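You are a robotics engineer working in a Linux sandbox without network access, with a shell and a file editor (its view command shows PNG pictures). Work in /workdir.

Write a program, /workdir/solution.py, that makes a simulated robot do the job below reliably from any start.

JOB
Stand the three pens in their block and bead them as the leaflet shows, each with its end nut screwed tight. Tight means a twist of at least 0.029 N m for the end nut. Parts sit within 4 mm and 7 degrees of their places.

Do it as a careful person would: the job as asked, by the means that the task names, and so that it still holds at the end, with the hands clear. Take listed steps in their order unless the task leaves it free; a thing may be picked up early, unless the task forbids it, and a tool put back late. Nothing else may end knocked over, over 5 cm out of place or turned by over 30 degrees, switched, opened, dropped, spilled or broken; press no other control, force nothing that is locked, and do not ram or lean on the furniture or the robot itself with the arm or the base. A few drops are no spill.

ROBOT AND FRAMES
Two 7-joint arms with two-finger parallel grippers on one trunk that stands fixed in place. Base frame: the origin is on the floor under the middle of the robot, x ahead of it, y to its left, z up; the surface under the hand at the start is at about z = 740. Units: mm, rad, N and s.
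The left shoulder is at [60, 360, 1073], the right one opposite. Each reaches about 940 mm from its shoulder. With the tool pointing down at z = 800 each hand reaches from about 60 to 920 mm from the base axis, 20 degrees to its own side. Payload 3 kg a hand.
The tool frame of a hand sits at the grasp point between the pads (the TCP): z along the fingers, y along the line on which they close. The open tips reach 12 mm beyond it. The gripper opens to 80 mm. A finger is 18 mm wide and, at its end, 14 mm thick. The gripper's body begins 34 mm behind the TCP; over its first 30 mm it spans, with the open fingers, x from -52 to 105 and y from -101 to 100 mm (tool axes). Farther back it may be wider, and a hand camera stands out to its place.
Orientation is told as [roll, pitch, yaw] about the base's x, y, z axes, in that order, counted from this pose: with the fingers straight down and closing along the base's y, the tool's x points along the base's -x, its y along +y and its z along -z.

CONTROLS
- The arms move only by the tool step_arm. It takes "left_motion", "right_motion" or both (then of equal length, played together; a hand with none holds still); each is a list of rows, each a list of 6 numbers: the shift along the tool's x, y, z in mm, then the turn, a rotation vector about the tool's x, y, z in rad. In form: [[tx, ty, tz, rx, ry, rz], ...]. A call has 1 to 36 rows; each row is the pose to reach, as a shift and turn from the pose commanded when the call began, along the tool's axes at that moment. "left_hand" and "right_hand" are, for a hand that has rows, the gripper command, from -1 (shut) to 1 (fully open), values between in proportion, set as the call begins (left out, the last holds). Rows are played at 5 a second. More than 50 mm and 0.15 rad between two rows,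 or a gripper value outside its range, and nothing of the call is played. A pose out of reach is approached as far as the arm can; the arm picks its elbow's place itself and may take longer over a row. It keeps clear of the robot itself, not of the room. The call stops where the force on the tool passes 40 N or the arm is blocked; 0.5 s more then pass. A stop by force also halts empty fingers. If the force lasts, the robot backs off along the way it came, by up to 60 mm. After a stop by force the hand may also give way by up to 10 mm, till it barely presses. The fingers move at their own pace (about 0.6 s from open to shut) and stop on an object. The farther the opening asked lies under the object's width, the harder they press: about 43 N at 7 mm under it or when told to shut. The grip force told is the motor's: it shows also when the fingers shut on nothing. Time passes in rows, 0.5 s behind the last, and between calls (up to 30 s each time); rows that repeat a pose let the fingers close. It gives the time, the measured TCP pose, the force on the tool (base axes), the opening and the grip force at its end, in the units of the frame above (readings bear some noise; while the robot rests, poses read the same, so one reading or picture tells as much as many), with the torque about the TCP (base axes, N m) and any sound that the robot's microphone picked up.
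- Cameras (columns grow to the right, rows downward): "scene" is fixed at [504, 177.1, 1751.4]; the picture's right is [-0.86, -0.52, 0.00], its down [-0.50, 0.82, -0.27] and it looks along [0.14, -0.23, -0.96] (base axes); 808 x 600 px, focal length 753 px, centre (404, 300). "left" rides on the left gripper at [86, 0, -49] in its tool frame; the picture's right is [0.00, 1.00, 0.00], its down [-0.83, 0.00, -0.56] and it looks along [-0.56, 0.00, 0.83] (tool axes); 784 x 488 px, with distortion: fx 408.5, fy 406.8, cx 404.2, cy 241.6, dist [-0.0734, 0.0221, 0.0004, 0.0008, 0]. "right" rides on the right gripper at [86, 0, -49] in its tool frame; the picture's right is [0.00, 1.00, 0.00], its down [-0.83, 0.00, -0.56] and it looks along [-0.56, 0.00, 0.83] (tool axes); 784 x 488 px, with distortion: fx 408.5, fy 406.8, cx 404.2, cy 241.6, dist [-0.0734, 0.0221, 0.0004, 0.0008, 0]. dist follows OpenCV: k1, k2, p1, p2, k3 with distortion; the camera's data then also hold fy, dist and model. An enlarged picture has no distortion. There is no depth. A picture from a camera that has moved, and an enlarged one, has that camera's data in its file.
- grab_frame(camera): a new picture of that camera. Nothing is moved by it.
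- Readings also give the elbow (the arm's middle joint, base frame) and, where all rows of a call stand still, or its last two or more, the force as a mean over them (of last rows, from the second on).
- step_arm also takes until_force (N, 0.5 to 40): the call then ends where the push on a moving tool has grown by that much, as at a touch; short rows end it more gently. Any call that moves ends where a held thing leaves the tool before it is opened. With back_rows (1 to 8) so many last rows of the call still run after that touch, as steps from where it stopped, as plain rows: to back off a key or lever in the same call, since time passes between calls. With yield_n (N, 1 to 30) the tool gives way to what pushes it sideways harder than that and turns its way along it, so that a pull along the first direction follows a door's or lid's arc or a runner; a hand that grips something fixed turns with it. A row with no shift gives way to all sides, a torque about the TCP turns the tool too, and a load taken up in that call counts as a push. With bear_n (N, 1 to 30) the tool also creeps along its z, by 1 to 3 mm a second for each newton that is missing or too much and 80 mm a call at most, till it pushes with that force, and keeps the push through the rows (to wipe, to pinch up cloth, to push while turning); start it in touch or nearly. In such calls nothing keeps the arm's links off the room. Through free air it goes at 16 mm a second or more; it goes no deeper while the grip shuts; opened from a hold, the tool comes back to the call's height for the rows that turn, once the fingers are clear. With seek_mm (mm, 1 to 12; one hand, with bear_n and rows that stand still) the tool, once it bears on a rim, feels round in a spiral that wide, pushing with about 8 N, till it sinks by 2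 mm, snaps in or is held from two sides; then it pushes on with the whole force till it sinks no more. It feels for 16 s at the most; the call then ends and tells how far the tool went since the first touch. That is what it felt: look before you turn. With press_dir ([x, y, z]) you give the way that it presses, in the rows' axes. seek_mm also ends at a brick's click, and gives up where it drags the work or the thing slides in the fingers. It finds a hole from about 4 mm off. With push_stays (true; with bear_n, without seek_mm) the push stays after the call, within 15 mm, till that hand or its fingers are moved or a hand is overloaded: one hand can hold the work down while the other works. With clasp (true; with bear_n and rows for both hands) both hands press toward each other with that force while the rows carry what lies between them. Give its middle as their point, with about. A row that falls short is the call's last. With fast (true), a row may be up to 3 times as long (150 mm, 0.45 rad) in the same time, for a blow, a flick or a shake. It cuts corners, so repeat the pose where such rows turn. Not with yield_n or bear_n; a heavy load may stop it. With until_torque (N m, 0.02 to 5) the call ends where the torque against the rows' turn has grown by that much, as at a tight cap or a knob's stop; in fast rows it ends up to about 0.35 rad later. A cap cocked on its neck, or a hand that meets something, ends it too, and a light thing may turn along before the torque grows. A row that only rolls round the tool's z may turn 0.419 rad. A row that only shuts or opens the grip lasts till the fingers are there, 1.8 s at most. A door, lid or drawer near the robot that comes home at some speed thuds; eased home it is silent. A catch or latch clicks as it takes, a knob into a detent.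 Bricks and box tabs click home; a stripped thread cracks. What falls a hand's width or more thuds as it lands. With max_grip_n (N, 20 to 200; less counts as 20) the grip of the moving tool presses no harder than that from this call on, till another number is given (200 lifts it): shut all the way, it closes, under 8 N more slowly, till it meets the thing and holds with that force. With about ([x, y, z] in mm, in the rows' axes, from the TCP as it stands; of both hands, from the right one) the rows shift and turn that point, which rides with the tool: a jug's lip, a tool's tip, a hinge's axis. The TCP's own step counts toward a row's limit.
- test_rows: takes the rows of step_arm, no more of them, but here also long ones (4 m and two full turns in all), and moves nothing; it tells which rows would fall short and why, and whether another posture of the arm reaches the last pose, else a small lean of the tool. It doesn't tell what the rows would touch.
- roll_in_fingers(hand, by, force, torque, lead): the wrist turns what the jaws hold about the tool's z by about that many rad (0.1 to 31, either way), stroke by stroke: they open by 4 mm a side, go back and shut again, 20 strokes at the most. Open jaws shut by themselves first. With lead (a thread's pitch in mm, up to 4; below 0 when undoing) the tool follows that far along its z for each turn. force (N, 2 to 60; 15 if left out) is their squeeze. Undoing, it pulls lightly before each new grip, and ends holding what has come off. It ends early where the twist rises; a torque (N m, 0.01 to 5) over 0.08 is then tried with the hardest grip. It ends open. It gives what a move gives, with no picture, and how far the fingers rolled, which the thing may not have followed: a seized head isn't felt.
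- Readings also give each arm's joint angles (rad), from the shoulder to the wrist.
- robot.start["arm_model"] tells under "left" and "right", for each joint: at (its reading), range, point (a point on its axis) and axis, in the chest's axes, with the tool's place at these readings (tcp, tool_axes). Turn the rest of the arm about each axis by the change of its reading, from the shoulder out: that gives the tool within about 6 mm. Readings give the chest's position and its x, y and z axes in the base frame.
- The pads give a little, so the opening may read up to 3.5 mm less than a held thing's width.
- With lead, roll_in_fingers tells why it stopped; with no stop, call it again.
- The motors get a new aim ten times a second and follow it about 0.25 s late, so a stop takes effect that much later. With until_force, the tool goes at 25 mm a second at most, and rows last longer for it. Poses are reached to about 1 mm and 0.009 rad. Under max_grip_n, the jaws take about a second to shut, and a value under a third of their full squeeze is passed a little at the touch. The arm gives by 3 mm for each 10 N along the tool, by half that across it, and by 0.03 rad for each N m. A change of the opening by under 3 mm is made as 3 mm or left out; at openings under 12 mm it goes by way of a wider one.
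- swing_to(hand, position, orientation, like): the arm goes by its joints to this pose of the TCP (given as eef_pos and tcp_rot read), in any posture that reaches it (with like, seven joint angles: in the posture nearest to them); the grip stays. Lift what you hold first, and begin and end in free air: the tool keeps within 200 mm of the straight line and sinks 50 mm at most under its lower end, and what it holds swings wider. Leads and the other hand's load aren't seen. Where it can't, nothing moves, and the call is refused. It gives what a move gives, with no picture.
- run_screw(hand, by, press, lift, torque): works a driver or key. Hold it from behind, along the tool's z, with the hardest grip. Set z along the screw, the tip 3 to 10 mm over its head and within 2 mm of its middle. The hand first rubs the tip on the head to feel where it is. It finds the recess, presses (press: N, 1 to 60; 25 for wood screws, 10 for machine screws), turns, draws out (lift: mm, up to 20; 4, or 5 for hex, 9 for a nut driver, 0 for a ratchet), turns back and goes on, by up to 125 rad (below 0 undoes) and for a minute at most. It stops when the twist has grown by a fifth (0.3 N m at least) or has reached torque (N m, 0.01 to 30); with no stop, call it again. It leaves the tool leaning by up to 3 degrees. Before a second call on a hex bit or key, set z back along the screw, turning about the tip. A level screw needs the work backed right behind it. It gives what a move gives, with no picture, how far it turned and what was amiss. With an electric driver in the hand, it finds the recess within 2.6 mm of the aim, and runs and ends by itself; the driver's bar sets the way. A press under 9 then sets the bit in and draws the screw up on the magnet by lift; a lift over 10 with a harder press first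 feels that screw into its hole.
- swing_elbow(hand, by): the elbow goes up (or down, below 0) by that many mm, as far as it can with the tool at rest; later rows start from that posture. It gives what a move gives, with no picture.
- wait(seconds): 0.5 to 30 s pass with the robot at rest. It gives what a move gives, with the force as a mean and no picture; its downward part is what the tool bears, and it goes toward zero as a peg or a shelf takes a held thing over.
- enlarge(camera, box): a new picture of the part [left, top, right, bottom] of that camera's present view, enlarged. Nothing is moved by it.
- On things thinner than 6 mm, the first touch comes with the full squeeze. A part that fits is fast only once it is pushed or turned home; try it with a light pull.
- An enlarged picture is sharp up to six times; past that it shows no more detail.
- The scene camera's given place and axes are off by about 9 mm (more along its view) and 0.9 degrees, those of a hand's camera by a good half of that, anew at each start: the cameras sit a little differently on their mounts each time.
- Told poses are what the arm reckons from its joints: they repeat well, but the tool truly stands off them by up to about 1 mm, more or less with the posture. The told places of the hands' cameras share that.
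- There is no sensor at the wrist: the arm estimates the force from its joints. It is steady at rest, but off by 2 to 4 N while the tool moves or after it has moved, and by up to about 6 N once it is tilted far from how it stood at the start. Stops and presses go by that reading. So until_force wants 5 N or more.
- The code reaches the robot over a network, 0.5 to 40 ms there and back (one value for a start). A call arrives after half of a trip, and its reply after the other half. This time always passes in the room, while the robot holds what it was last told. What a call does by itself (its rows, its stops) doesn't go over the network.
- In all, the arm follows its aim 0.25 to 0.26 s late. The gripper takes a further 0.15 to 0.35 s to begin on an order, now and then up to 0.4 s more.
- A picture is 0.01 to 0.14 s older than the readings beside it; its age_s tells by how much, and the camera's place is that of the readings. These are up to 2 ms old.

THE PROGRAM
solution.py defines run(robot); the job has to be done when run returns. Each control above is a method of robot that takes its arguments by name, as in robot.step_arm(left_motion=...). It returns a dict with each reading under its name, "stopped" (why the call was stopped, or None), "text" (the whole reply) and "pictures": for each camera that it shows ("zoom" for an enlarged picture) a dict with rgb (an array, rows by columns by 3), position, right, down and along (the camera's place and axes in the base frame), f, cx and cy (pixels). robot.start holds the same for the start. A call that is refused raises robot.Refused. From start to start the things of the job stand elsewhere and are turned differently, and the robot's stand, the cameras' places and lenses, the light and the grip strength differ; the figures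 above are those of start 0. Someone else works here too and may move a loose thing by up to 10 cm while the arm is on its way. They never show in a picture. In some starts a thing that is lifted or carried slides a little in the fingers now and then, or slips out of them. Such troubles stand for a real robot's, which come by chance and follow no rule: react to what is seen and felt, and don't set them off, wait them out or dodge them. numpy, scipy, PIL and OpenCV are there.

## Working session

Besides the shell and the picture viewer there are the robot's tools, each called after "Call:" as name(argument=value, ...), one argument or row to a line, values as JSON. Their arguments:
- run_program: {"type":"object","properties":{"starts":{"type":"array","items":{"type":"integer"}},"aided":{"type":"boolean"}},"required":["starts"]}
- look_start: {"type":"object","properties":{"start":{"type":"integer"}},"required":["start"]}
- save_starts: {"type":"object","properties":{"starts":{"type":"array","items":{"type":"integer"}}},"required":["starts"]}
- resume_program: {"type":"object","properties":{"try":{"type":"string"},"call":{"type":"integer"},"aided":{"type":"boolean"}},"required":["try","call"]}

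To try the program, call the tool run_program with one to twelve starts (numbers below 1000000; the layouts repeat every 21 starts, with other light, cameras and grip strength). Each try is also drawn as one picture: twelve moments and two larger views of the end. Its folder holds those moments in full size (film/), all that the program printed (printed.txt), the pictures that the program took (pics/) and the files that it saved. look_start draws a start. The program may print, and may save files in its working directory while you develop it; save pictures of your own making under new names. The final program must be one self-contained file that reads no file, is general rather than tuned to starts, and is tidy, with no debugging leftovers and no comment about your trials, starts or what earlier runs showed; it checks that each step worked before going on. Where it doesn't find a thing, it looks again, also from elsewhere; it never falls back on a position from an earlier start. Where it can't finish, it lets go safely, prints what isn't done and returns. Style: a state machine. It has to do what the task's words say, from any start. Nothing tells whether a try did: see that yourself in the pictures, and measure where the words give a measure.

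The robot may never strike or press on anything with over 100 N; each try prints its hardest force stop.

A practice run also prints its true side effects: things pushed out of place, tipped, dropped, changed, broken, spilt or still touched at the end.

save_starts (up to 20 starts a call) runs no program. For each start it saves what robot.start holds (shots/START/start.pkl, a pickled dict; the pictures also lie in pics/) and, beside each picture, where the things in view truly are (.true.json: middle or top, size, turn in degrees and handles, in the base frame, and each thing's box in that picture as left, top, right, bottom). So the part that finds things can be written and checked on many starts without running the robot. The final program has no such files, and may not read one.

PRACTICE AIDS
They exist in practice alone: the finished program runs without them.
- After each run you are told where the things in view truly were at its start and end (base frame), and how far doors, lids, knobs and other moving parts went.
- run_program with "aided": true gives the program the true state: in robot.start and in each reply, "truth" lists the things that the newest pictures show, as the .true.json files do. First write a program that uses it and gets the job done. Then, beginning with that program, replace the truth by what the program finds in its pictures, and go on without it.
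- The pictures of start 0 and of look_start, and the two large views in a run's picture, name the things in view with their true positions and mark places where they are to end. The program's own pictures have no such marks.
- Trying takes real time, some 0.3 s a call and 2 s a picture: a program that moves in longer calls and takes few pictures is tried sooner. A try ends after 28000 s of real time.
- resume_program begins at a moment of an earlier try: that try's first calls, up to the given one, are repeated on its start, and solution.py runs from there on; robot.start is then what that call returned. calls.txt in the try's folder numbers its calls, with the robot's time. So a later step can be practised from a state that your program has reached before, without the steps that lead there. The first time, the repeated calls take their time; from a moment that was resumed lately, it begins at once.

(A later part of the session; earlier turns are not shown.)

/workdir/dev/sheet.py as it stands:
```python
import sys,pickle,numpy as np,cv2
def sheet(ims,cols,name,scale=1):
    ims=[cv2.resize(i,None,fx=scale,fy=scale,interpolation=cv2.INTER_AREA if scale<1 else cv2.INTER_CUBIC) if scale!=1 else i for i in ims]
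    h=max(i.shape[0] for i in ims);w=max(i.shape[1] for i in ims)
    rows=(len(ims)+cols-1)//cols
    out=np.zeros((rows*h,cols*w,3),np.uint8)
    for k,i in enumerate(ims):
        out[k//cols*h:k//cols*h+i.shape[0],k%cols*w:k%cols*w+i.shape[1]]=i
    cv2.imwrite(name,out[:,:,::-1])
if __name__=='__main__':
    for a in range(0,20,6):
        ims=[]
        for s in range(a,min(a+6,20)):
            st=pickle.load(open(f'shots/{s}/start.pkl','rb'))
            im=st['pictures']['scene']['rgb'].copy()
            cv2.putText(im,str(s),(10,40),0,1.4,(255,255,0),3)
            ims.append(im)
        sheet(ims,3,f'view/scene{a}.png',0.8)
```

```bash
cd /workdir; ls; ls dev; cat dev/lib0.py; cat dev/kin.py
```

```text
dev
pics
runs
shots
solution.py
start0
view
e1.py
e2.py
e3.py
e4.py
e5.py
e6.py
e7.py
e8.py
kin.py
l.py
lib0.py
sheet.py
show.py
st2.py
import time, pickle, math
import numpy as np
import cv2
from scipy.spatial.transform import Rotation as Rot
np.set_printoptions(precision=2, suppress=True, linewidth=160)
R0=np.diag([-1.,1.,-1.])
def rpy2R(rpy): return Rot.from_euler('xyz',rpy).as_matrix()@R0
def R2rpy(R): return Rot.from_matrix(R@R0.T).as_euler('xyz')
def Rz(a): return Rot.from_euler('z',a).as_matrix()
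def Ry(a): return Rot.from_euler('y',a).as_matrix()
def toolR(az,tilt):
    """camera side points to azimuth az (deg); fingers lean toward az by tilt (deg)"""
    return Rz(np.radians(az))@Ry(-np.radians(tilt))@np.diag([1.,-1.,-1.])
class Arm:
    def __init__(s,robot,side):
        s.robot=robot; s.side=side; s.take(robot.start); s.p=s.mp.copy(); s.R=s.mR.copy()
    def take(s,r):
        s.r=r
        s.mp=np.array(r[s.side+'_eef_pos']); s.mR=rpy2R(r[s.side+'_tcp_rot']); s.q=np.array(r[s.side+'_joint angles'])
        s.f=np.array(r[s.side+'_ft_force']); s.w=r[s.side+'_gripper_width']
    def rows(s,p,R,step=40,ang=0.13,hold=0):
        d=s.R.T@(p-s.p); rv=Rot.from_matrix(s.R.T@R).as_rotvec()
        n=int(max(1,np.ceil(np.linalg.norm(d)/step),np.ceil(np.linalg.norm(rv)/ang)))
        rows=[list(map(float,np.r_[d,rv]*k/n)) for k in range(1,n+1)]
        return rows+[rows[-1]]*hold
    def go(s,p,R=None,step=40,ang=0.13,hold=0,grip=None,quiet=False,**kw):
        p=np.array(p,float); R=s.R if R is None else R
        rows=s.rows(p,R,step,ang,hold)
        if len(rows)>36:
            f=30/len(rows); pm=s.p+(p-s.p)*f; Rm=s.R@Rot.from_rotvec(Rot.from_matrix(s.R.T@R).as_rotvec()*f).as_matrix()
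            r=s.go(pm,Rm,step,ang,0,grip,quiet,**kw)
            if r['stopped']: return r
            return s.go(p,R,step,ang,hold,grip,quiet,**kw)
        a={s.side+'_motion':rows}
        if grip is not None: a[s.side+'_hand']=float(np.clip(grip/40-1,-1,1))
        t=time.time()
        r=s.robot.step_arm(**a,**kw)
        s.take(r)
        e=s.mp-p; er=Rot.from_matrix(s.mR@R.T).as_rotvec()
        off=np.linalg.norm(e)>2 or np.linalg.norm(er)>0.015
        if not quiet or off: print(f"{s.side} go {p} n={len(rows)} t={r['time']} err={e} rot={er*1000} F={s.f} T={np.array(r[s.side+'_torque'])} w={s.w} g={r[s.side+'_grip_force']} stop={r['stopped']}", [l for l in r['text'].split('\n') if not l.startswith(('left_','right_','time','chest','left joints','right joints','stopped'))])
        if off or r['stopped'] or kw.get('bear_n') or kw.get('yield_n'): s.p=s.mp.copy(); s.R=s.mR.copy()
        else: s.p=p; s.R=R
        return r
    def swing(s,p,R,like=None):
        kw={} if like is None else {'like':list(map(float,like))}
        r=s.robot.swing_to(hand=s.side,position=list(map(float,p)),orientation=list(map(float,R2rpy(R))),**kw)
        s.take(r); s.p=np.array(p,float); s.R=R
        print(s.side,'swing',s.mp-p,s.q,r['time'],r['stopped'],[l for l in r['text'].split('\n') if not l.startswith(('left_','right_','time','chest','left joints','right joints','stopped'))])
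        return r
def proj(pic,P):
    d=np.asarray(P,float)-pic['position']; x=d@pic['right']/(d@pic['along']); y=d@pic['down']/(d@pic['along'])
    if pic.get('dist') is not None:
        k1,k2,p1,p2,k3=pic['dist']; r2=x*x+y*y; s=1+k1*r2+k2*r2*r2+k3*r2**3
        x,y=x*s+2*p1*x*y+p2*(r2+2*x*x), y*s+p1*(r2+2*y*y)+2*p2*x*y
    return np.array([pic['cx']+pic['f']*x,pic['cy']+pic.get('fy',pic['f'])*y]).T
def zoom(robot,cam,pic,P,z=4):
    u,v=proj(pic,P); H,W=pic['rgb'].shape[:2]; w=W/z/2; h=H/z/2
    u=np.clip(u,w,W-w); v=np.clip(v,h,H-h)
    return robot.enlarge(camera=cam,box=[int(u-w),int(v-h),int(u+w),int(v+h)])['pictures']['zoom']
def truth(r): 
    t={}
    for th in r['truth']: t.setdefault(th['name'],[]).append(th)
    return t
class Kin:
    def __init__(s,start,side):
        m=start['arm_model'][side]; C=np.array(start['chest axes']).T; c=np.array(start['chest position'])
        s.at=np.array(m['at']); s.lim=np.array(m['range'])
        s.pt=np.array(m['point'])@C.T+c; s.ax=np.array(m['axis'])@C.T; s.ax/=np.linalg.norm(s.ax,axis=1)[:,None]
        s.tcp=C@np.array(m['tcp'])+c; s.Rt=C@np.array(m['tool_axes']).T
    def fk(s,q):
        R=np.eye(3); t=np.zeros(3); pts=np.zeros((7,3)); axs=np.zeros((7,3))
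        for i in range(7):
            pts[i]=R@s.pt[i]+t; axs[i]=R@s.ax[i]
            Ri=cv2.Rodrigues(s.ax[i]*(q[i]-s.at[i]))[0]
            t=t+R@(s.pt[i]-Ri@s.pt[i]); R=R@Ri
        return R@s.tcp+t,R@s.Rt,pts,axs
    def ik(s,p,R,q,it=40,margin=0.03):
        q=np.array(q,float)
        for k in range(it):
            tp,tR,pts,axs=s.fk(q)
            e=np.r_[(p-tp)/300,cv2.Rodrigues(R@tR.T)[0].ravel()]
            if np.abs(e).max()<5e-4: return q,True
            J=np.r_[np.cross(axs,tp-pts).T/300,axs.T]
            room=np.minimum(q-s.lim[:,0],s.lim[:,1]-q)
            W=np.clip(room/0.3,0.05,1)
            dq=W*((J*W).T@np.linalg.solve((J*W)@(J*W).T+1e-4*np.eye(6),e))
            dq*=min(1,0.3/np.abs(dq).max())
            q=np.clip(q+dq,s.lim[:,0]+margin,s.lim[:,1]-margin)
        return q,False
    def track(s,q,p0,Ra,p1,Rb):
        rv=cv2.Rodrigues(Ra.T@Rb)[0].ravel(); n=int(max(1,np.linalg.norm(p1-p0)/40,np.linalg.norm(rv)/0.15))
        for k in range(1,n+1):
            q,ok=s.ik(p0+(p1-p0)*k/n,Ra@cv2.Rodrigues(rv*k/n)[0],q)
            if not ok: return q,False
        return q,True
def loadpic(run,n):
    import glob,json
    d=sorted(glob.glob('/workdir/runs/*'))[-1] if run=='last' else glob.glob(f'/workdir/runs/{int(run):03d}_*')[0]
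    f=glob.glob(f'{d}/pics/{n:03d}_*.png')[0]
    p=json.load(open(f[:-3]+'json'))
    p={k:(np.array(v) if isinstance(v,list) else v) for k,v in p.items()}
    p['rgb']=cv2.imread(f)[:,:,::-1].copy(); return p
def ray(pic,uv):
    x=(uv[0]-pic['cx'])/pic['f']; y=(uv[1]-pic['cy'])/pic.get('fy',pic['f'])
    if pic.get('dist') is not None:
        x,y=cv2.undistortPoints(np.array([[[x,y]]]),np.eye(3),np.array(pic['dist']))[0,0]
    d=x*pic['right']+y*pic['down']+pic['along']; return d/np.linalg.norm(d)
def onz(pic,uv,z):
    d=ray(pic,uv); return pic['position']+d*(z-pic['position'][2])/d[2]
def _rz(a):
    c,s=np.cos(a),np.sin(a); o=np.zeros_like(c); return np.stack([c,-s,o,s,c,o,o,o,o+1],-1).reshape(a.shape+(3,3))
def _ry(a):
    c,s=np.cos(a),np.sin(a); o=np.zeros_like(c); return np.stack([c,o,s,o,o+1,o,-s,o,c],-1).reshape(a.shape+(3,3))
def postures(K,side,p,R,n=110):
    sg=-1 if side=='left' else 1
    q7=np.linspace(K.lim[6,0],K.lim[6,1],n); R6=R@_rz(-sg*q7)
    W=p-R6@np.array([-88.,0,207]); d=W-K.pt[0]
    l1,l2=np.hypot(82.5,316),np.hypot(82.5,384)
    c=((d*d).sum(1)-l1*l1-l2*l2)/(2*l1*l2); ok=np.abs(c)<1
    q4=0.4670+np.arccos(np.clip(c,-1,1))
    d4=_ry(-q4)@np.array([82.5,0,316])+np.array([-82.5,0,384])
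    d6=np.einsum('nji,nj->ni',R6,d); r=np.hypot(d6[:,0],d6[:,2]); ok&=np.abs(d4[:,2])<r
    out=[]
    for b in (1,-1):
        q6=np.arctan2(-d6[:,0],d6[:,2])+b*np.arccos(np.clip(d4[:,2]/r,-1,1)); q6=(q6+np.pi/2)%(2*np.pi)-np.pi/2
        v=np.einsum('nij,nj->ni',_ry(q6),d6); q5=np.arctan2(-v[:,1]/d4[:,0],v[:,0]/d4[:,0])
        R3=R6@_ry(-q6)@_rz(-q5)@_ry(-q4)
        q2=np.arccos(np.clip(R3[:,2,2],-1,1)); q1=np.arctan2(R3[:,1,2],R3[:,0,2]); q3=np.arctan2(R3[:,2,1],-R3[:,2,0])
        E=K.pt[0]+R3@np.array([82.5,0,316])
        out.append(np.c_[sg*q1,q2,sg*q3,q4,sg*q5,q6,q7,E,W][ok])
    o=np.vstack(out); m=np.minimum(o[:,:7]-K.lim[:,0],K.lim[:,1]-o[:,:7]).min(1)
    return np.c_[o,m][m>0]
def best(K,side,p,R,zmin=830):
    o=postures(K,side,np.array(p,float),R); o=o[(o[:,12]>zmin)&(o[:,9]>950)]
    return o[o[:,-1].argmax(),:7]
def snap(robot,cam): return robot.grab_frame(camera=cam)['pictures'][cam]
def tr(r,*names):
    for t in r['truth']:
        if any(n in t['name'] for n in names): print('   truth',t['name'],t['centre'],t['yaw'],t['tilt'],t['foot_top_z'])
```

```bash
cd /workdir; cat dev/e8.py; cat dev/show.py; ls runs; ls shots/0 shots/0/pics; python3 -c "
import json
d=json.load(open('shots/0/pics/'+[f for f in __import__('os').listdir('shots/0/pics') if 'scene' in f and 'true' in f][0]))
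for t in (d if isinstance(d,list) else d.get('things',d)): print(t)
"
```

```text
def run(robot):
    A={s:Arm(robot,s) for s in ('left','right')}
    T=truth(robot.start); log=[]
    def shot(a):
        r=robot.grab_frame(camera=a.side); pic=r['pictures'][a.side]
        R=np.c_[pic['right'],pic['down'],pic['along']]
        print(a.side,a.mp,a.mR.T@(pic['position']-a.mp),(a.mR.T@R)[:,2]*100,(a.mR.T@R)[:,0]*100)
        log.append(dict(side=a.side,pic=pic,p=a.mp,R=a.mR,q=a.q,truth=r['truth'],w=a.w))
    for side,sg in (('right',-1),('left',1)):
        a=A[side]; o=A['left' if side=='right' else 'right']
        o.go([480,-sg*480,1050],toolR(180,0),quiet=True)
        c=np.array([700,sg*130,750.])
        for az,tilt,d in ((180,-20,330),(180,0,200),(135,-25,220),(90,0,220),(45,10,220),(0,20,220),(0,-10,220),(45,-15,160),(90,-25,220),(180,-30,160),(225,0,200),(180,10,160)):
            R=toolR(180+(az-180)*sg,tilt)
            look=R@np.array([-0.563,0,0.827]); p=c-look*d-R@np.array([86,0,-49.]); p[2]=max(p[2],850)
            a.go(p,R,hold=1,quiet=True); shot(a)
        robot.enlarge(camera=side,box=[180,330,340,470])
        a.go(a.p+[0,0,150],quiet=True)
    pickle.dump(log,open('cal.pkl','wb'))
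import sys,glob,cv2,os
sys.path.insert(0,'/workdir/dev')
from sheet import sheet
# usage: show.py run cols scale n1 n2 ...
run=sys.argv[1]
d=sorted(glob.glob('/workdir/runs/*'))[-1] if run=='last' else glob.glob(f'/workdir/runs/{int(run):03d}_*')[0]
cols=int(sys.argv[2]); sc=float(sys.argv[3])
fs=[]
allf=sorted(glob.glob(d+'/pics/*.png'),key=lambda f:int(os.path.basename(f).split('_')[0]))
for a in sys.argv[4:]:
    if '-' in a:
        lo,hi=map(int,a.split('-')); fs+=[f for f in allf if lo<=int(os.path.basename(f).split('_')[0])<=hi]
    else: fs+=[f for f in allf if int(os.path.basename(f).split('_')[0])==int(a)]
ims=[]
for f in fs:
    im=cv2.imread(f)[:,:,::-1].copy(); cv2.putText(im,os.path.basename(f)[:-4],(5,25),0,0.9,(255,255,0),2); ims.append(im)
sheet(ims,cols,'/workdir/view/a.png',sc); print(len(ims))
002_start1
004_start2
005_start2
006_start2
007_start2
008_start2
009_start2
010_start2
011_start2
012_start2
013_start2
014_start12
014_start3
014_start9
shots/0:
pics
start.pkl

shots/0/pics:
000_left.json
000_left.png
000_left.true.json
000_right.json
000_right.png
000_right.true.json
000_scene.json
000_scene.png
000_scene.true.json
{'name': 'pen block', 'centre': [709.0, 71.0, 763.0], 'size': [210.0, 64.0, 46.0], 'yaw': 20.0, 'tilt': 0, 'foot_top_z': [740.0, 786.0], 'box': [229, 330, 399, 413]}
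{'name': 'pink pen', 'centre': [728.0, 247.0, 759.0], 'size': [11.0, 11.0, 148.0], 'yaw': -84.0, 'tilt': 90, 'foot_top_z': [753.0, 766.0], 'box': [178, 457, 281, 507]}
{'name': 'white round bead', 'centre': [741.0, -403.0, 750.0], 'size': [22.0, 22.0, 20.0], 'yaw': 113.0, 'tilt': 0, 'foot_top_z': [740.0, 760.0], 'box': [463, 88, 477, 103]}
{'name': 'red diamond bead', 'centre': [597.0, -187.0, 750.0], 'size': [22.0, 22.0, 20.0], 'yaw': -127.0, 'tilt': 0, 'foot_top_z': [740.0, 760.0], 'box': [476, 250, 492, 266]}
{'name': 'yellow round bead', 'centre': [657.0, -129.0, 750.0], 'size': [22.0, 22.0, 20.0], 'yaw': 132.0, 'tilt': 0, 'foot_top_z': [740.0, 760.0], 'box': [418, 264, 434, 279]}
{'name': 'teal pen', 'centre': [734.0, 196.0, 759.0], 'size': [11.0, 11.0, 148.0], 'yaw': -84.0, 'tilt': 90, 'foot_top_z': [753.0, 766.0], 'box': [197, 420, 299, 470]}
{'name': 'blue barrel bead', 'centre': [642.0, -338.0, 750.0], 'size': [18.0, 18.0, 20.0], 'yaw': -41.0, 'tilt': 0, 'foot_top_z': [740.0, 760.0], 'box': [501, 152, 514, 167]}
{'name': 'white diamond bead', 'centre': [592.0, -61.0, 750.0], 'size': [22.0, 22.0, 20.0], 'yaw': 68.0, 'tilt': 0, 'foot_top_z': [740.0, 760.0], 'box': [434, 327, 450, 343]}
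{'name': 'green round bead', 'centre': [720.0, -39.0, 750.0], 'size': [22.0, 22.0, 20.0], 'yaw': 43.0, 'tilt': 0, 'foot_top_z': [740.0, 760.0], 'box': [346, 294, 362, 309]}
{'name': 'black pen', 'centre': [723.0, 297.0, 759.0], 'size': [11.0, 11.0, 148.0], 'yaw': -84.0, 'tilt': 90, 'foot_top_z': [753.0, 766.0], 'box': [159, 493, 263, 545]}
{'name': 'orange round bead', 'centre': [913.0, -250.0, 750.0], 'size': [22.0, 22.0, 20.0], 'yaw': -35.0, 'tilt': 0, 'foot_top_z': [740.0, 760.0], 'box': [311, 114, 326, 129]}
{'name': 'purple barrel bead', 'centre': [770.0, -60.0, 750.0], 'size': [18.0, 18.0, 20.0], 'yaw': -160.0, 'tilt': 0, 'foot_top_z': [740.0, 760.0], 'box': [325, 264, 337, 279]}
{'name': 'pink diamond bead', 'centre': [625.0, -281.0, 750.0], 'size': [22.0, 22.0, 20.0], 'yaw': 180.0, 'tilt': 0, 'foot_top_z': [740.0, 760.0], 'box': [491, 188, 507, 203]}
{'name': 'end nut', 'centre': [787.0, -274.0, 756.0], 'size': [13.0, 13.0, 16.0], 'yaw': -94.0, 'tilt': 0, 'foot_top_z': [748.0, 764.0], 'box': [395, 140, 404, 152]}
{'name': 'end nut', 'centre': [791.0, -226.0, 756.0], 'size': [13.0, 13.0, 16.0], 'yaw': -94.0, 'tilt': 0, 'foot_top_z': [748.0, 764.0], 'box': [376, 165, 385, 176]}
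{'name': 'end nut', 'centre': [834.0, -341.0, 754.0], 'size': [13.0, 13.0, 16.0], 'yaw': 91.0, 'tilt': 90, 'foot_top_z': [748.0, 761.0], 'box': [389, 92, 400, 104]}
```

View /workdir/start0/pics/000_scene.png

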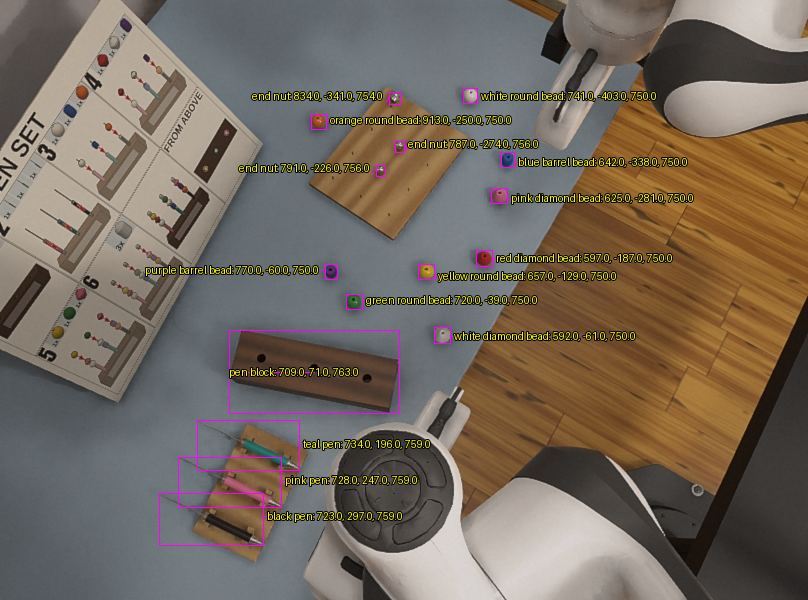

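```bash
cd /workdir; ls runs/014_start3/pics | head -80; python3 dev/show.py 14 3 0.6 1-12; cat dev/sheet.py
```

```text
000_left.json
000_left.png
000_right.json
000_right.png
000_scene.json
000_scene.png
003_right.json
003_right.png
006_right.json
006_right.png
008_right.json
008_right.png
010_right.json
010_right.png
013_right.json
013_right.png
015_right.json
015_right.png
017_right.json
017_right.png
020_right.json
020_right.png
022_right.json
022_right.png
025_right.json
025_right.png
027_right.json
027_right.png
029_right.json
029_right.png
030_zoom.json
030_zoom.png
036_left.json
036_left.png
038_left.json
038_left.png
040_left.json
040_left.png
043_left.json
043_left.png
045_left.json
045_left.png
047_left.json
047_left.png
050_left.json
050_left.png
052_left.json
052_left.png
054_left.json
054_left.png
057_left.json
057_left.png
059_left.json
059_left.png
061_left.json
061_left.png
062_zoom.json
062_zoom.png
4
import sys,pickle,numpy as np,cv2
def sheet(ims,cols,name,scale=1):
    ims=[cv2.resize(i,None,fx=scale,fy=scale,interpolation=cv2.INTER_AREA if scale<1 else cv2.INTER_CUBIC) if scale!=1 else i for i in ims]
    h=max(i.shape[0] for i in ims);w=max(i.shape[1] for i in ims)
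    rows=(len(ims)+cols-1)//cols
    out=np.zeros((rows*h,cols*w,3),np.uint8)
    for k,i in enumerate(ims):
        out[k//cols*h:k//cols*h+i.shape[0],k%cols*w:k%cols*w+i.shape[1]]=i
    cv2.imwrite(name,out[:,:,::-1])
if __name__=='__main__':
    for a in range(0,20,6):
        ims=[]
        for s in range(a,min(a+6,20)):
            st=pickle.load(open(f'shots/{s}/start.pkl','rb'))
            im=st['pictures']['scene']['rgb'].copy()
            cv2.putText(im,str(s),(10,40),0,1.4,(255,255,0),3)
            ims.append(im)
        sheet(ims,3,f'view/scene{a}.png',0.8)
```

```bash
cd /workdir; python3 - <<'E'
import sys,pickle
sys.path.insert(0,'dev')
from sheet import sheet
L=pickle.load(open('runs/014_start3/cal.pkl','rb'))
sheet([L[i]['pic']['rgb'] for i in (0,1,3,6,12,13)],2,'view/a.png',0.9)
E
```

```text
(no output)
```

View /workdir/view/a.png

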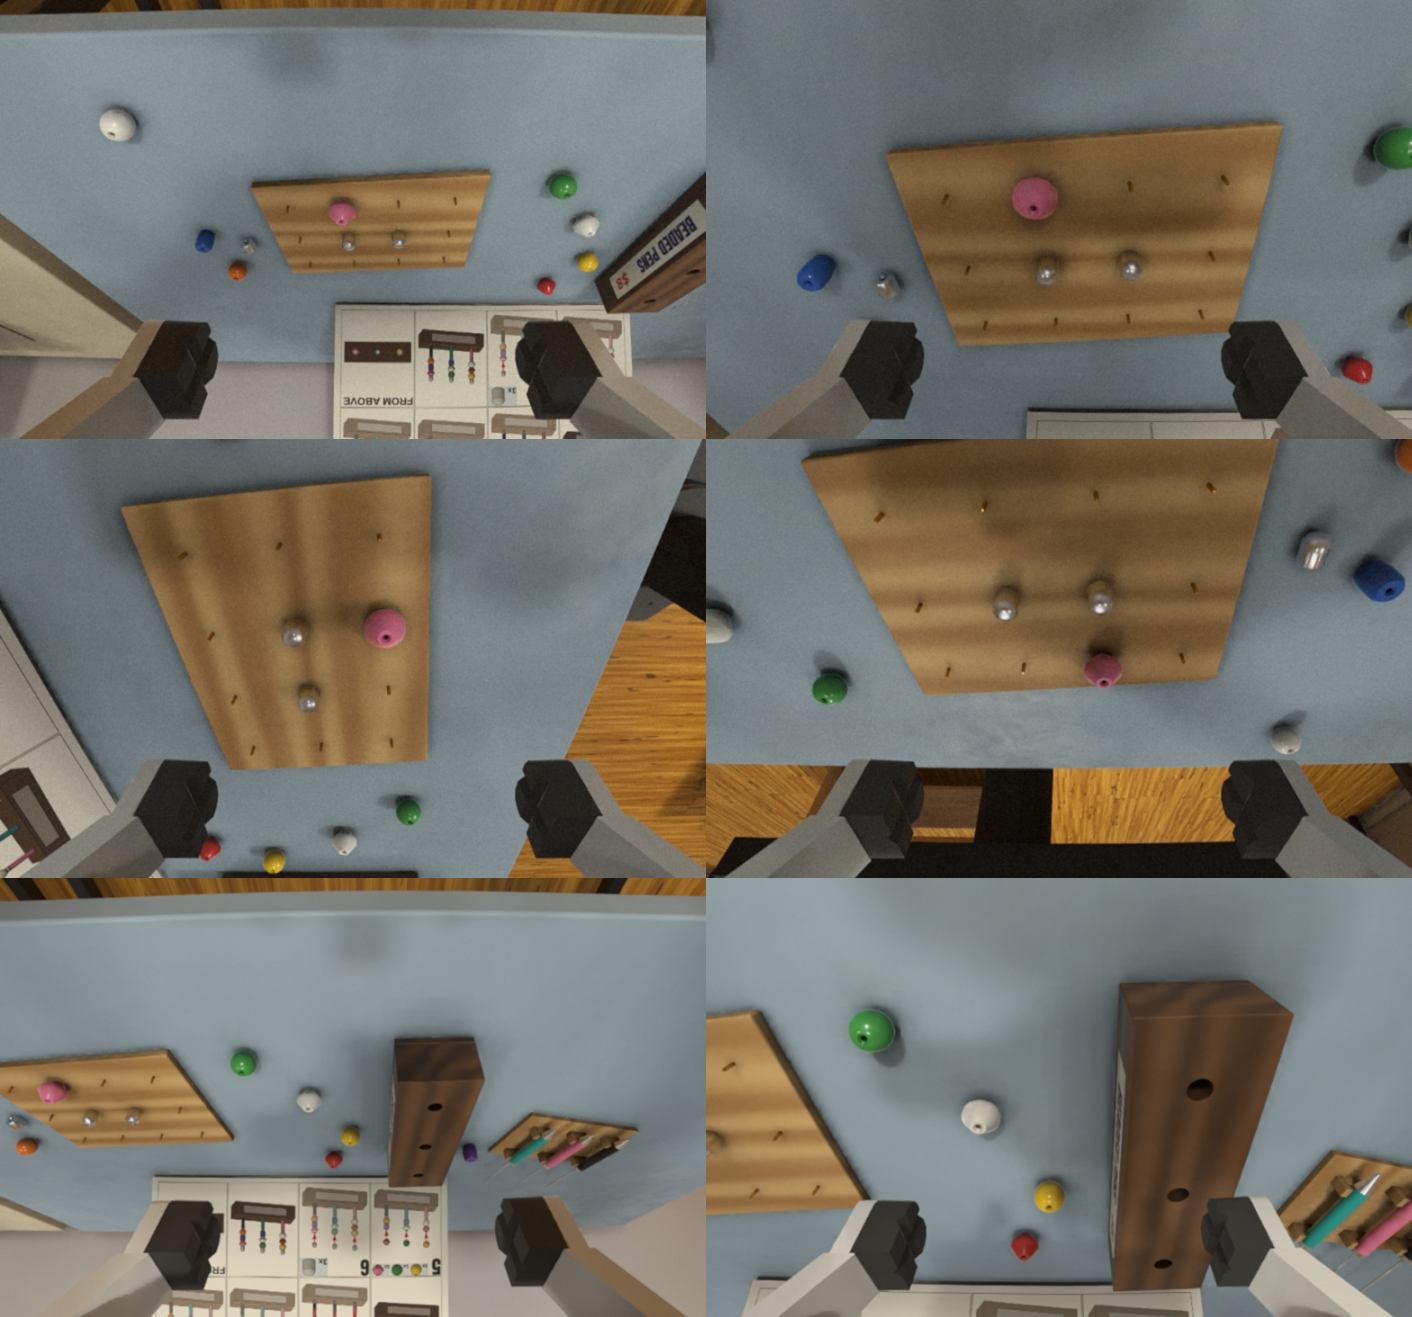

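```bash
cd /workdir; python3 - <<'E'
import json,glob,pickle
import numpy as np
L={}
for s in range(40):
    T={}
    for f in glob.glob(f'shots/{s}/pics/*.true.json'):
        d=json.load(open(f)); d=d if isinstance(d,list) else d.get('things',d)
        for t in d:
            key=t['name'] if t['name']!='end nut' else None
            if key is None:
                for k in T:
                    if k.startswith('nut') and np.linalg.norm(np.array(T[k]['centre'])-t['centre'])<5: key=k
                if key is None: key='nut%d'%sum(k.startswith('nut') for k in T)
            T[key]=t
    l=s%21
    if l not in L or len(T)>len(L[l]): L[l]=T
pickle.dump(L,open('dev/layouts.pkl','wb'))
for l in range(21):
    T=L[l]; b=T['pen block']
    pens=[T[k] for k in T if k.endswith('pen')]
    pk=T.get('pink pen')
    odd=[f"{k.split(' bead')[0]}@{int(t['centre'][0])},{int(t['centre'][1])},{int(t['centre'][2])}T{t['tilt']}" for k,t in T.items() if ('bead' in k or 'nut' in k) and t['tilt']>3]
    print(l,len(T),'B',b['centre'][:2],b['yaw'],'P',pk and pk['centre'][:2],pk and pk['yaw']+90,odd)
print(set(k for T in L.values() for k in T))
E
```

```text
0 16 B [709.0, 71.0] 20.0 P [728.0, 247.0] 6.0 ['nut2@834,-341,754T90']
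1 16 B [734.0, 130.0] -179.0 P [665.0, 296.0] 1.0 ['nut1@693,-197,754T90']
2 16 B [740.0, 60.0] -90.0 P [716.0, 352.0] 5.0 ['nut2@800,-270,754T90']
3 16 B [747.0, 192.0] 1.0 P [848.0, 367.0] -15.0 ['nut2@762,-249,746T90']
4 16 B [643.0, 369.0] -82.0 P [823.0, 385.0] 7.0 ['nut1@786,-104,754T90', 'nut2@834,-203,754T90']
5 16 B [723.0, -42.0] 176.0 P [692.0, 288.0] -11.0 ['nut1@753,-209,754T90']
6 16 B [772.0, 139.0] -169.0 P [664.0, 311.0] 6.0 []
7 16 B [764.0, 199.0] -58.0 P [768.0, 419.0] 1.0 ['nut1@717,-45,754T90']
8 16 B [604.0, 134.0] -87.0 P [723.0, 443.0] -7.0 ['blue barrel@724,-231,750T180', 'nut2@795,-168,754T90']
9 16 B [757.0, 73.0] -87.0 P [682.0, 346.0] -2.0 ['nut1@592,-160,754T90', 'nut2@736,-294,754T90']
10 16 B [703.0, 148.0] -1.0 P [721.0, 377.0] 9.0 ['white round@608,-182,750T40', 'nut2@843,-178,747T90']
11 16 B [640.0, 16.0] -112.0 P [831.0, 250.0] -30.0 []
12 16 B [705.0, 110.0] 120.0 P [759.0, 332.0] -15.0 ['orange round@624,-288,750T180', 'nut2@761,-269,754T90']
13 16 B [752.0, -101.0] 7.0 P [713.0, 132.0] -18.0 ['green round@873,-147,750T107']
14 16 B [741.0, 1.0] 3.0 P [811.0, 259.0] 24.0 ['blue barrel@793,-286,749T86']
15 16 B [766.0, 177.0] -2.0 P [733.0, 356.0] -4.0 ['nut1@750,-163,754T90']
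16 16 B [655.0, 93.0] 83.0 P [839.0, 296.0] -27.0 []
17 16 B [740.0, 110.0] -90.0 P [856.0, 386.0] -7.0 ['nut2@795,-223,754T90']
18 16 B [727.0, 195.0] -86.0 P [751.0, 451.0] 8.0 ['nut2@797,-165,754T90']
19 16 B [719.0, 156.0] -163.0 P [759.0, 332.0] -9.0 ['white round@604,-259,750T73']
20 16 B [675.0, 125.0] 142.0 P [831.0, 312.0] 1.0 ['pink diamond@641,-232,750T52']
{'pink diamond bead', 'nut0', 'nut2', 'yellow round bead', 'red diamond bead', 'white round bead', 'blue barrel bead', 'pen block', 'purple barrel bead', 'white diamond bead', 'orange round bead', 'black pen', 'teal pen', 'green round bead', 'pink pen', 'nut1'}
```

```bash
cd /workdir; cat > dev/maps.py <<'E'
import pickle,numpy as np,cv2
L=pickle.load(open('dev/layouts.pkl','rb'))
col=dict(white=(255,255,255),red=(220,0,0),yellow=(255,220,0),blue=(0,60,255),green=(0,170,0),orange=(255,130,0),purple=(130,0,200),pink=(255,120,190),teal=(0,180,170),black=(0,0,0))
s=0.5; ims=[]
def P(x,y): return (int((520-y)*s),int((950-x)*s))
for l in range(21):
    im=np.full((int(420*s),int(1020*s),3),170,np.uint8)
    for y in range(-400,501,100): cv2.line(im,P(950,y),P(530,y),(150,150,150) if y else (90,90,90))
    for x in range(600,901,100): cv2.line(im,P(x,520),P(x,-500),(150,150,150))
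    for k,t in L[l].items():
        x,y,z=t['centre']; a=np.radians(t['yaw']); u=np.array([np.cos(a),np.sin(a)]); v=np.array([-u[1],u[0]])
        if k=='pen block':
            pts=[P(*(np.array([x,y])+i*105*u+j*32*v)) for i,j in((1,1),(1,-1),(-1,-1),(-1,1))]
            cv2.fillPoly(im,[np.array(pts)],(90,50,30)); cv2.line(im,pts[1],pts[2],(255,255,255),2)
        elif k.endswith('pen'):
            cv2.line(im,P(*(np.array([x,y])-74*v)),P(*(np.array([x,y])+74*v)),col[k.split()[0]],3)
        elif 'bead' in k:
            cv2.circle(im,P(x,y),6,col[k.split()[0]],-1)
            if z>755: cv2.circle(im,P(x,y),8,(120,70,0),1)
            if t['tilt']>3: cv2.putText(im,'T',P(x,y),0,0.5,(0,0,0),1)
        else: cv2.drawMarker(im,P(x,y),(0,0,0),cv2.MARKER_CROSS if t['tilt']<3 else cv2.MARKER_TILTED_CROSS,7)
    cv2.putText(im,str(l),(3,18),0,0.6,(0,0,0),2); cv2.rectangle(im,(0,0),(im.shape[1]-1,im.shape[0]-1),(0,0,0))
    ims.append(im)
import sys; sys.path.insert(0,'dev')
from sheet import sheet
sheet(ims,3,'view/a.png')
E
python3 dev/maps.py
```

```text
(no output)
```

View /workdir/view/a.png

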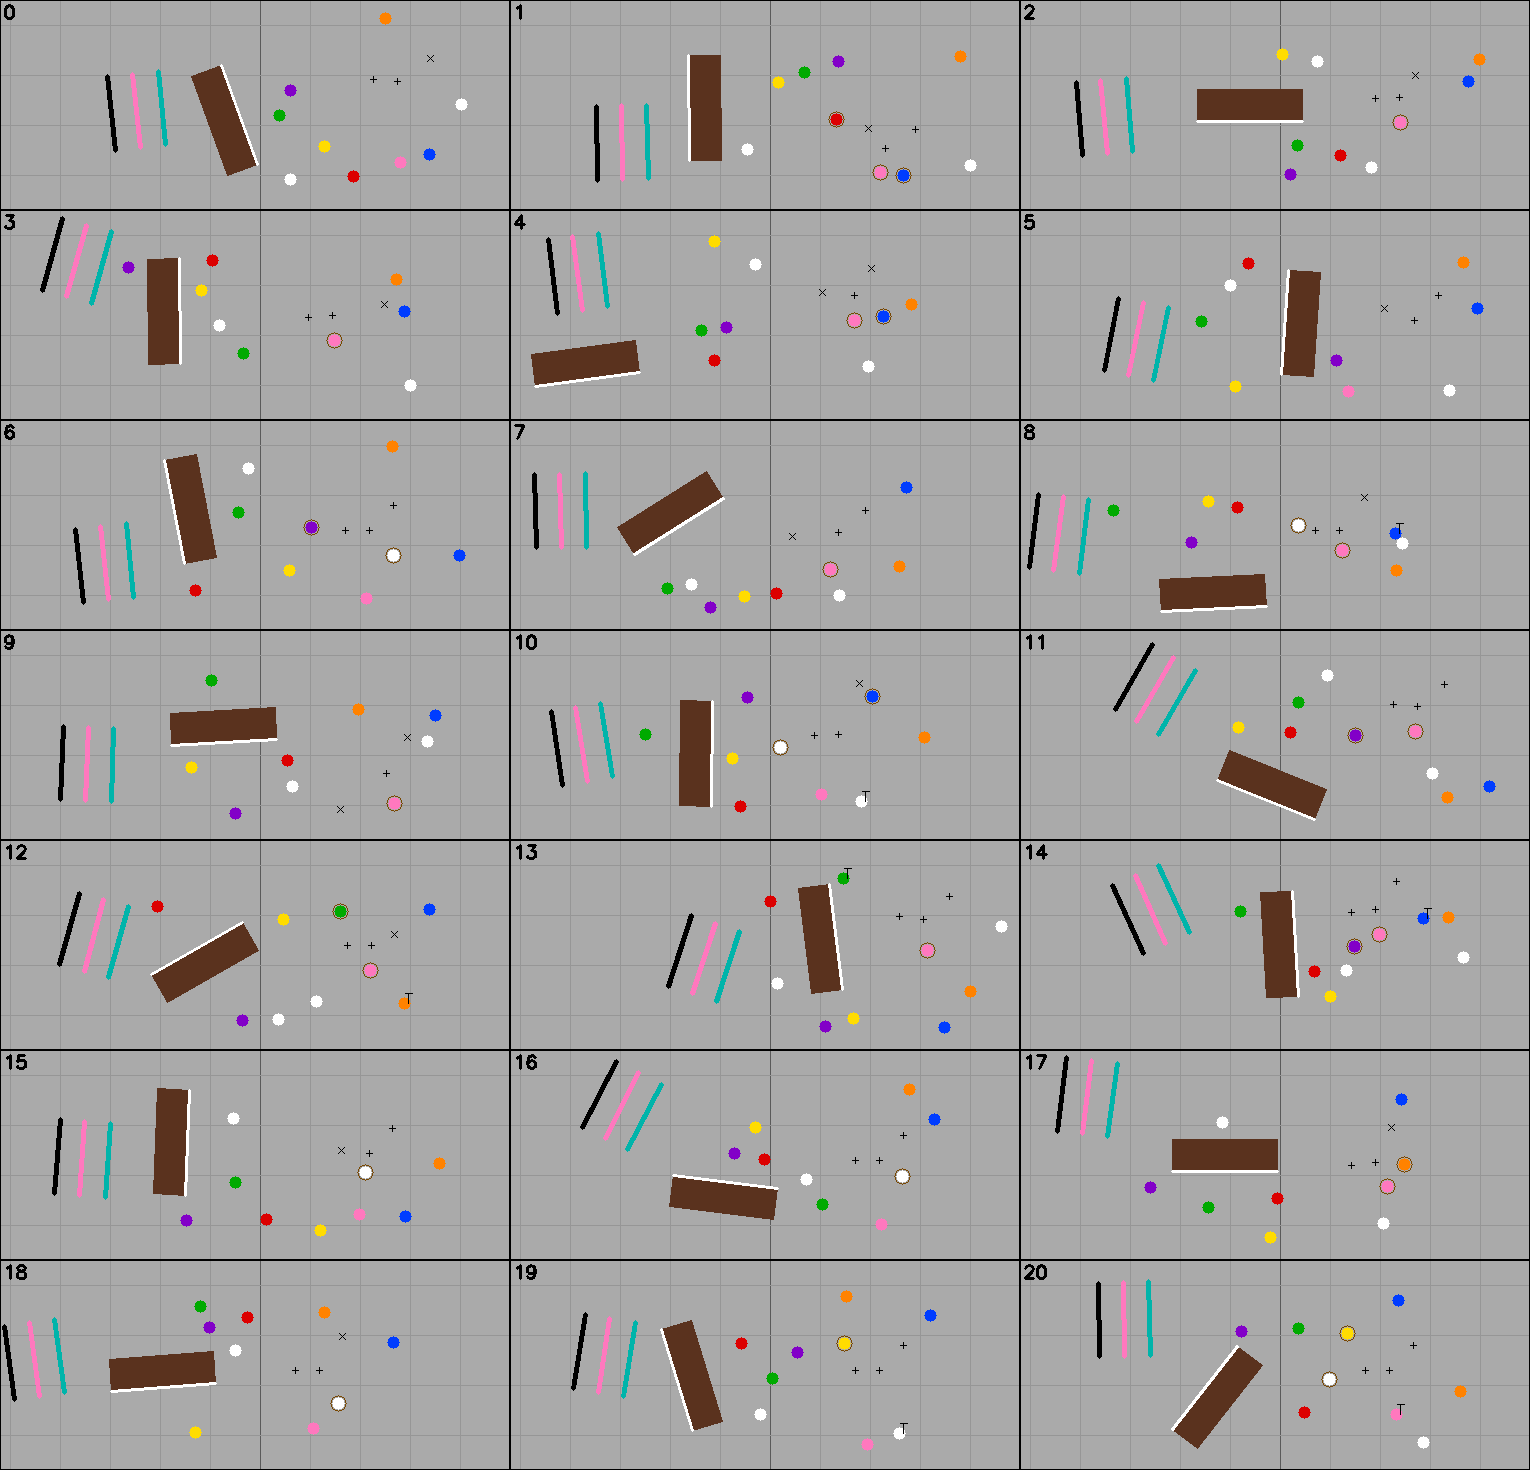

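```bash
cd /workdir; df -h . | tail -1; python3 - <<'E'
import pickle,json,glob,numpy as np
L=pickle.load(open('runs/014_start3/cal.pkl','rb'))
p=L[3]['pic']; print({k:(v if k!='rgb' else v.shape) for k,v in p.items()}); print(L[3]['p'],L[3]['R'])
print(json.load(open('runs/014_start3/pics/030_zoom.json')))
S=set()
for s in range(40):
    for f in glob.glob(f'shots/{s}/pics/*.true.json'):
        d=json.load(open(f)); d=d if isinstance(d,list) else d.get('things',d)
        for t in d:
            S.add((t['name'].split()[-2] if 'bead' in t['name'] else t['name'].split()[-1],tuple(t['size'])))
            if t['name']=='pen block': S.add(tuple(t['foot_top_z']))
print(S)
for s in (0,1,2,3):
    st=pickle.load(open(f'shots/{s}/start.pkl','rb'))
    print([(round(st['pictures'][c]['f'],1),round(st['pictures'][c]['cx'],1),st['pictures'][c]['rgb'].shape) for c in ('left','right','scene')],st['left_eef_pos'],st['right_eef_pos'])
E
```

```text
/dev/vda        252G  1.9G   80G   3% /
{'position': array([ 700.5, -255.5,  931. ]), 'right': array([-1.    ,  0.0018,  0.0014]), 'down': array([0.0023, 0.8282, 0.5605]), 'along': array([-1.000e-04,  5.605e-01, -8.282e-01]), 'f': 408.5, 'cx': 404.2, 'cy': 241.6, 'fy': 406.8, 'dist': array([-0.0734,  0.0221,  0.0004,  0.0008,  0.    ]), 'model': 'radial', 'age_s': 0.083, 'rgb': (488, 784, 3)}
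[ 699.7 -168.3  883.3] [[-1.79631146e-03 -9.99998387e-01 -7.18528415e-06]
 [-9.99990387e-01  1.79632583e-03 -3.99998288e-03]
 [ 3.99998933e-03 -4.33680869e-19 -9.99992000e-01]]
{'position': [634.3, -130.2, 912.7], 'right': [0.0024, 1.0, 0.0042], 'down': [0.9133, -0.0039, 0.4073], 'along': [0.4073, 0.0028, -0.9132], 'f': 1334.9, 'cx': 879.3, 'cy': -291.6, 'age_s': 0.088}
{(740.0, 786.0), ('round', (22.0, 22.0, 20.0)), ('block', (210.0, 64.0, 46.0)), ('pen', (11.0, 11.0, 148.0)), ('diamond', (22.0, 22.0, 20.0)), ('nut', (13.0, 13.0, 16.0)), ('barrel', (18.0, 18.0, 20.0))}
[(408.5, 404.2, (488, 784, 3)), (408.5, 404.2, (488, 784, 3)), (752.6, 404.0, (600, 808, 3))] [525.8, 164.9, 1021.4] [572.8, -298.0, 1042.0]
[(408.5, 404.2, (488, 784, 3)), (408.5, 404.2, (488, 784, 3)), (822.5, 404.0, (600, 808, 3))] [530.9, 234.2, 1051.0] [515.3, -227.5, 1081.7]
[(408.5, 404.2, (488, 784, 3)), (408.5, 404.2, (488, 784, 3)), (824.2, 404.0, (600, 808, 3))] [577.0, 189.6, 1051.2] [494.0, -269.1, 1015.3]
[(408.5, 404.2, (488, 784, 3)), (408.5, 404.2, (488, 784, 3)), (822.8, 404.0, (600, 808, 3))] [599.1, 273.8, 1087.8] [584.6, -281.6, 999.9]
```

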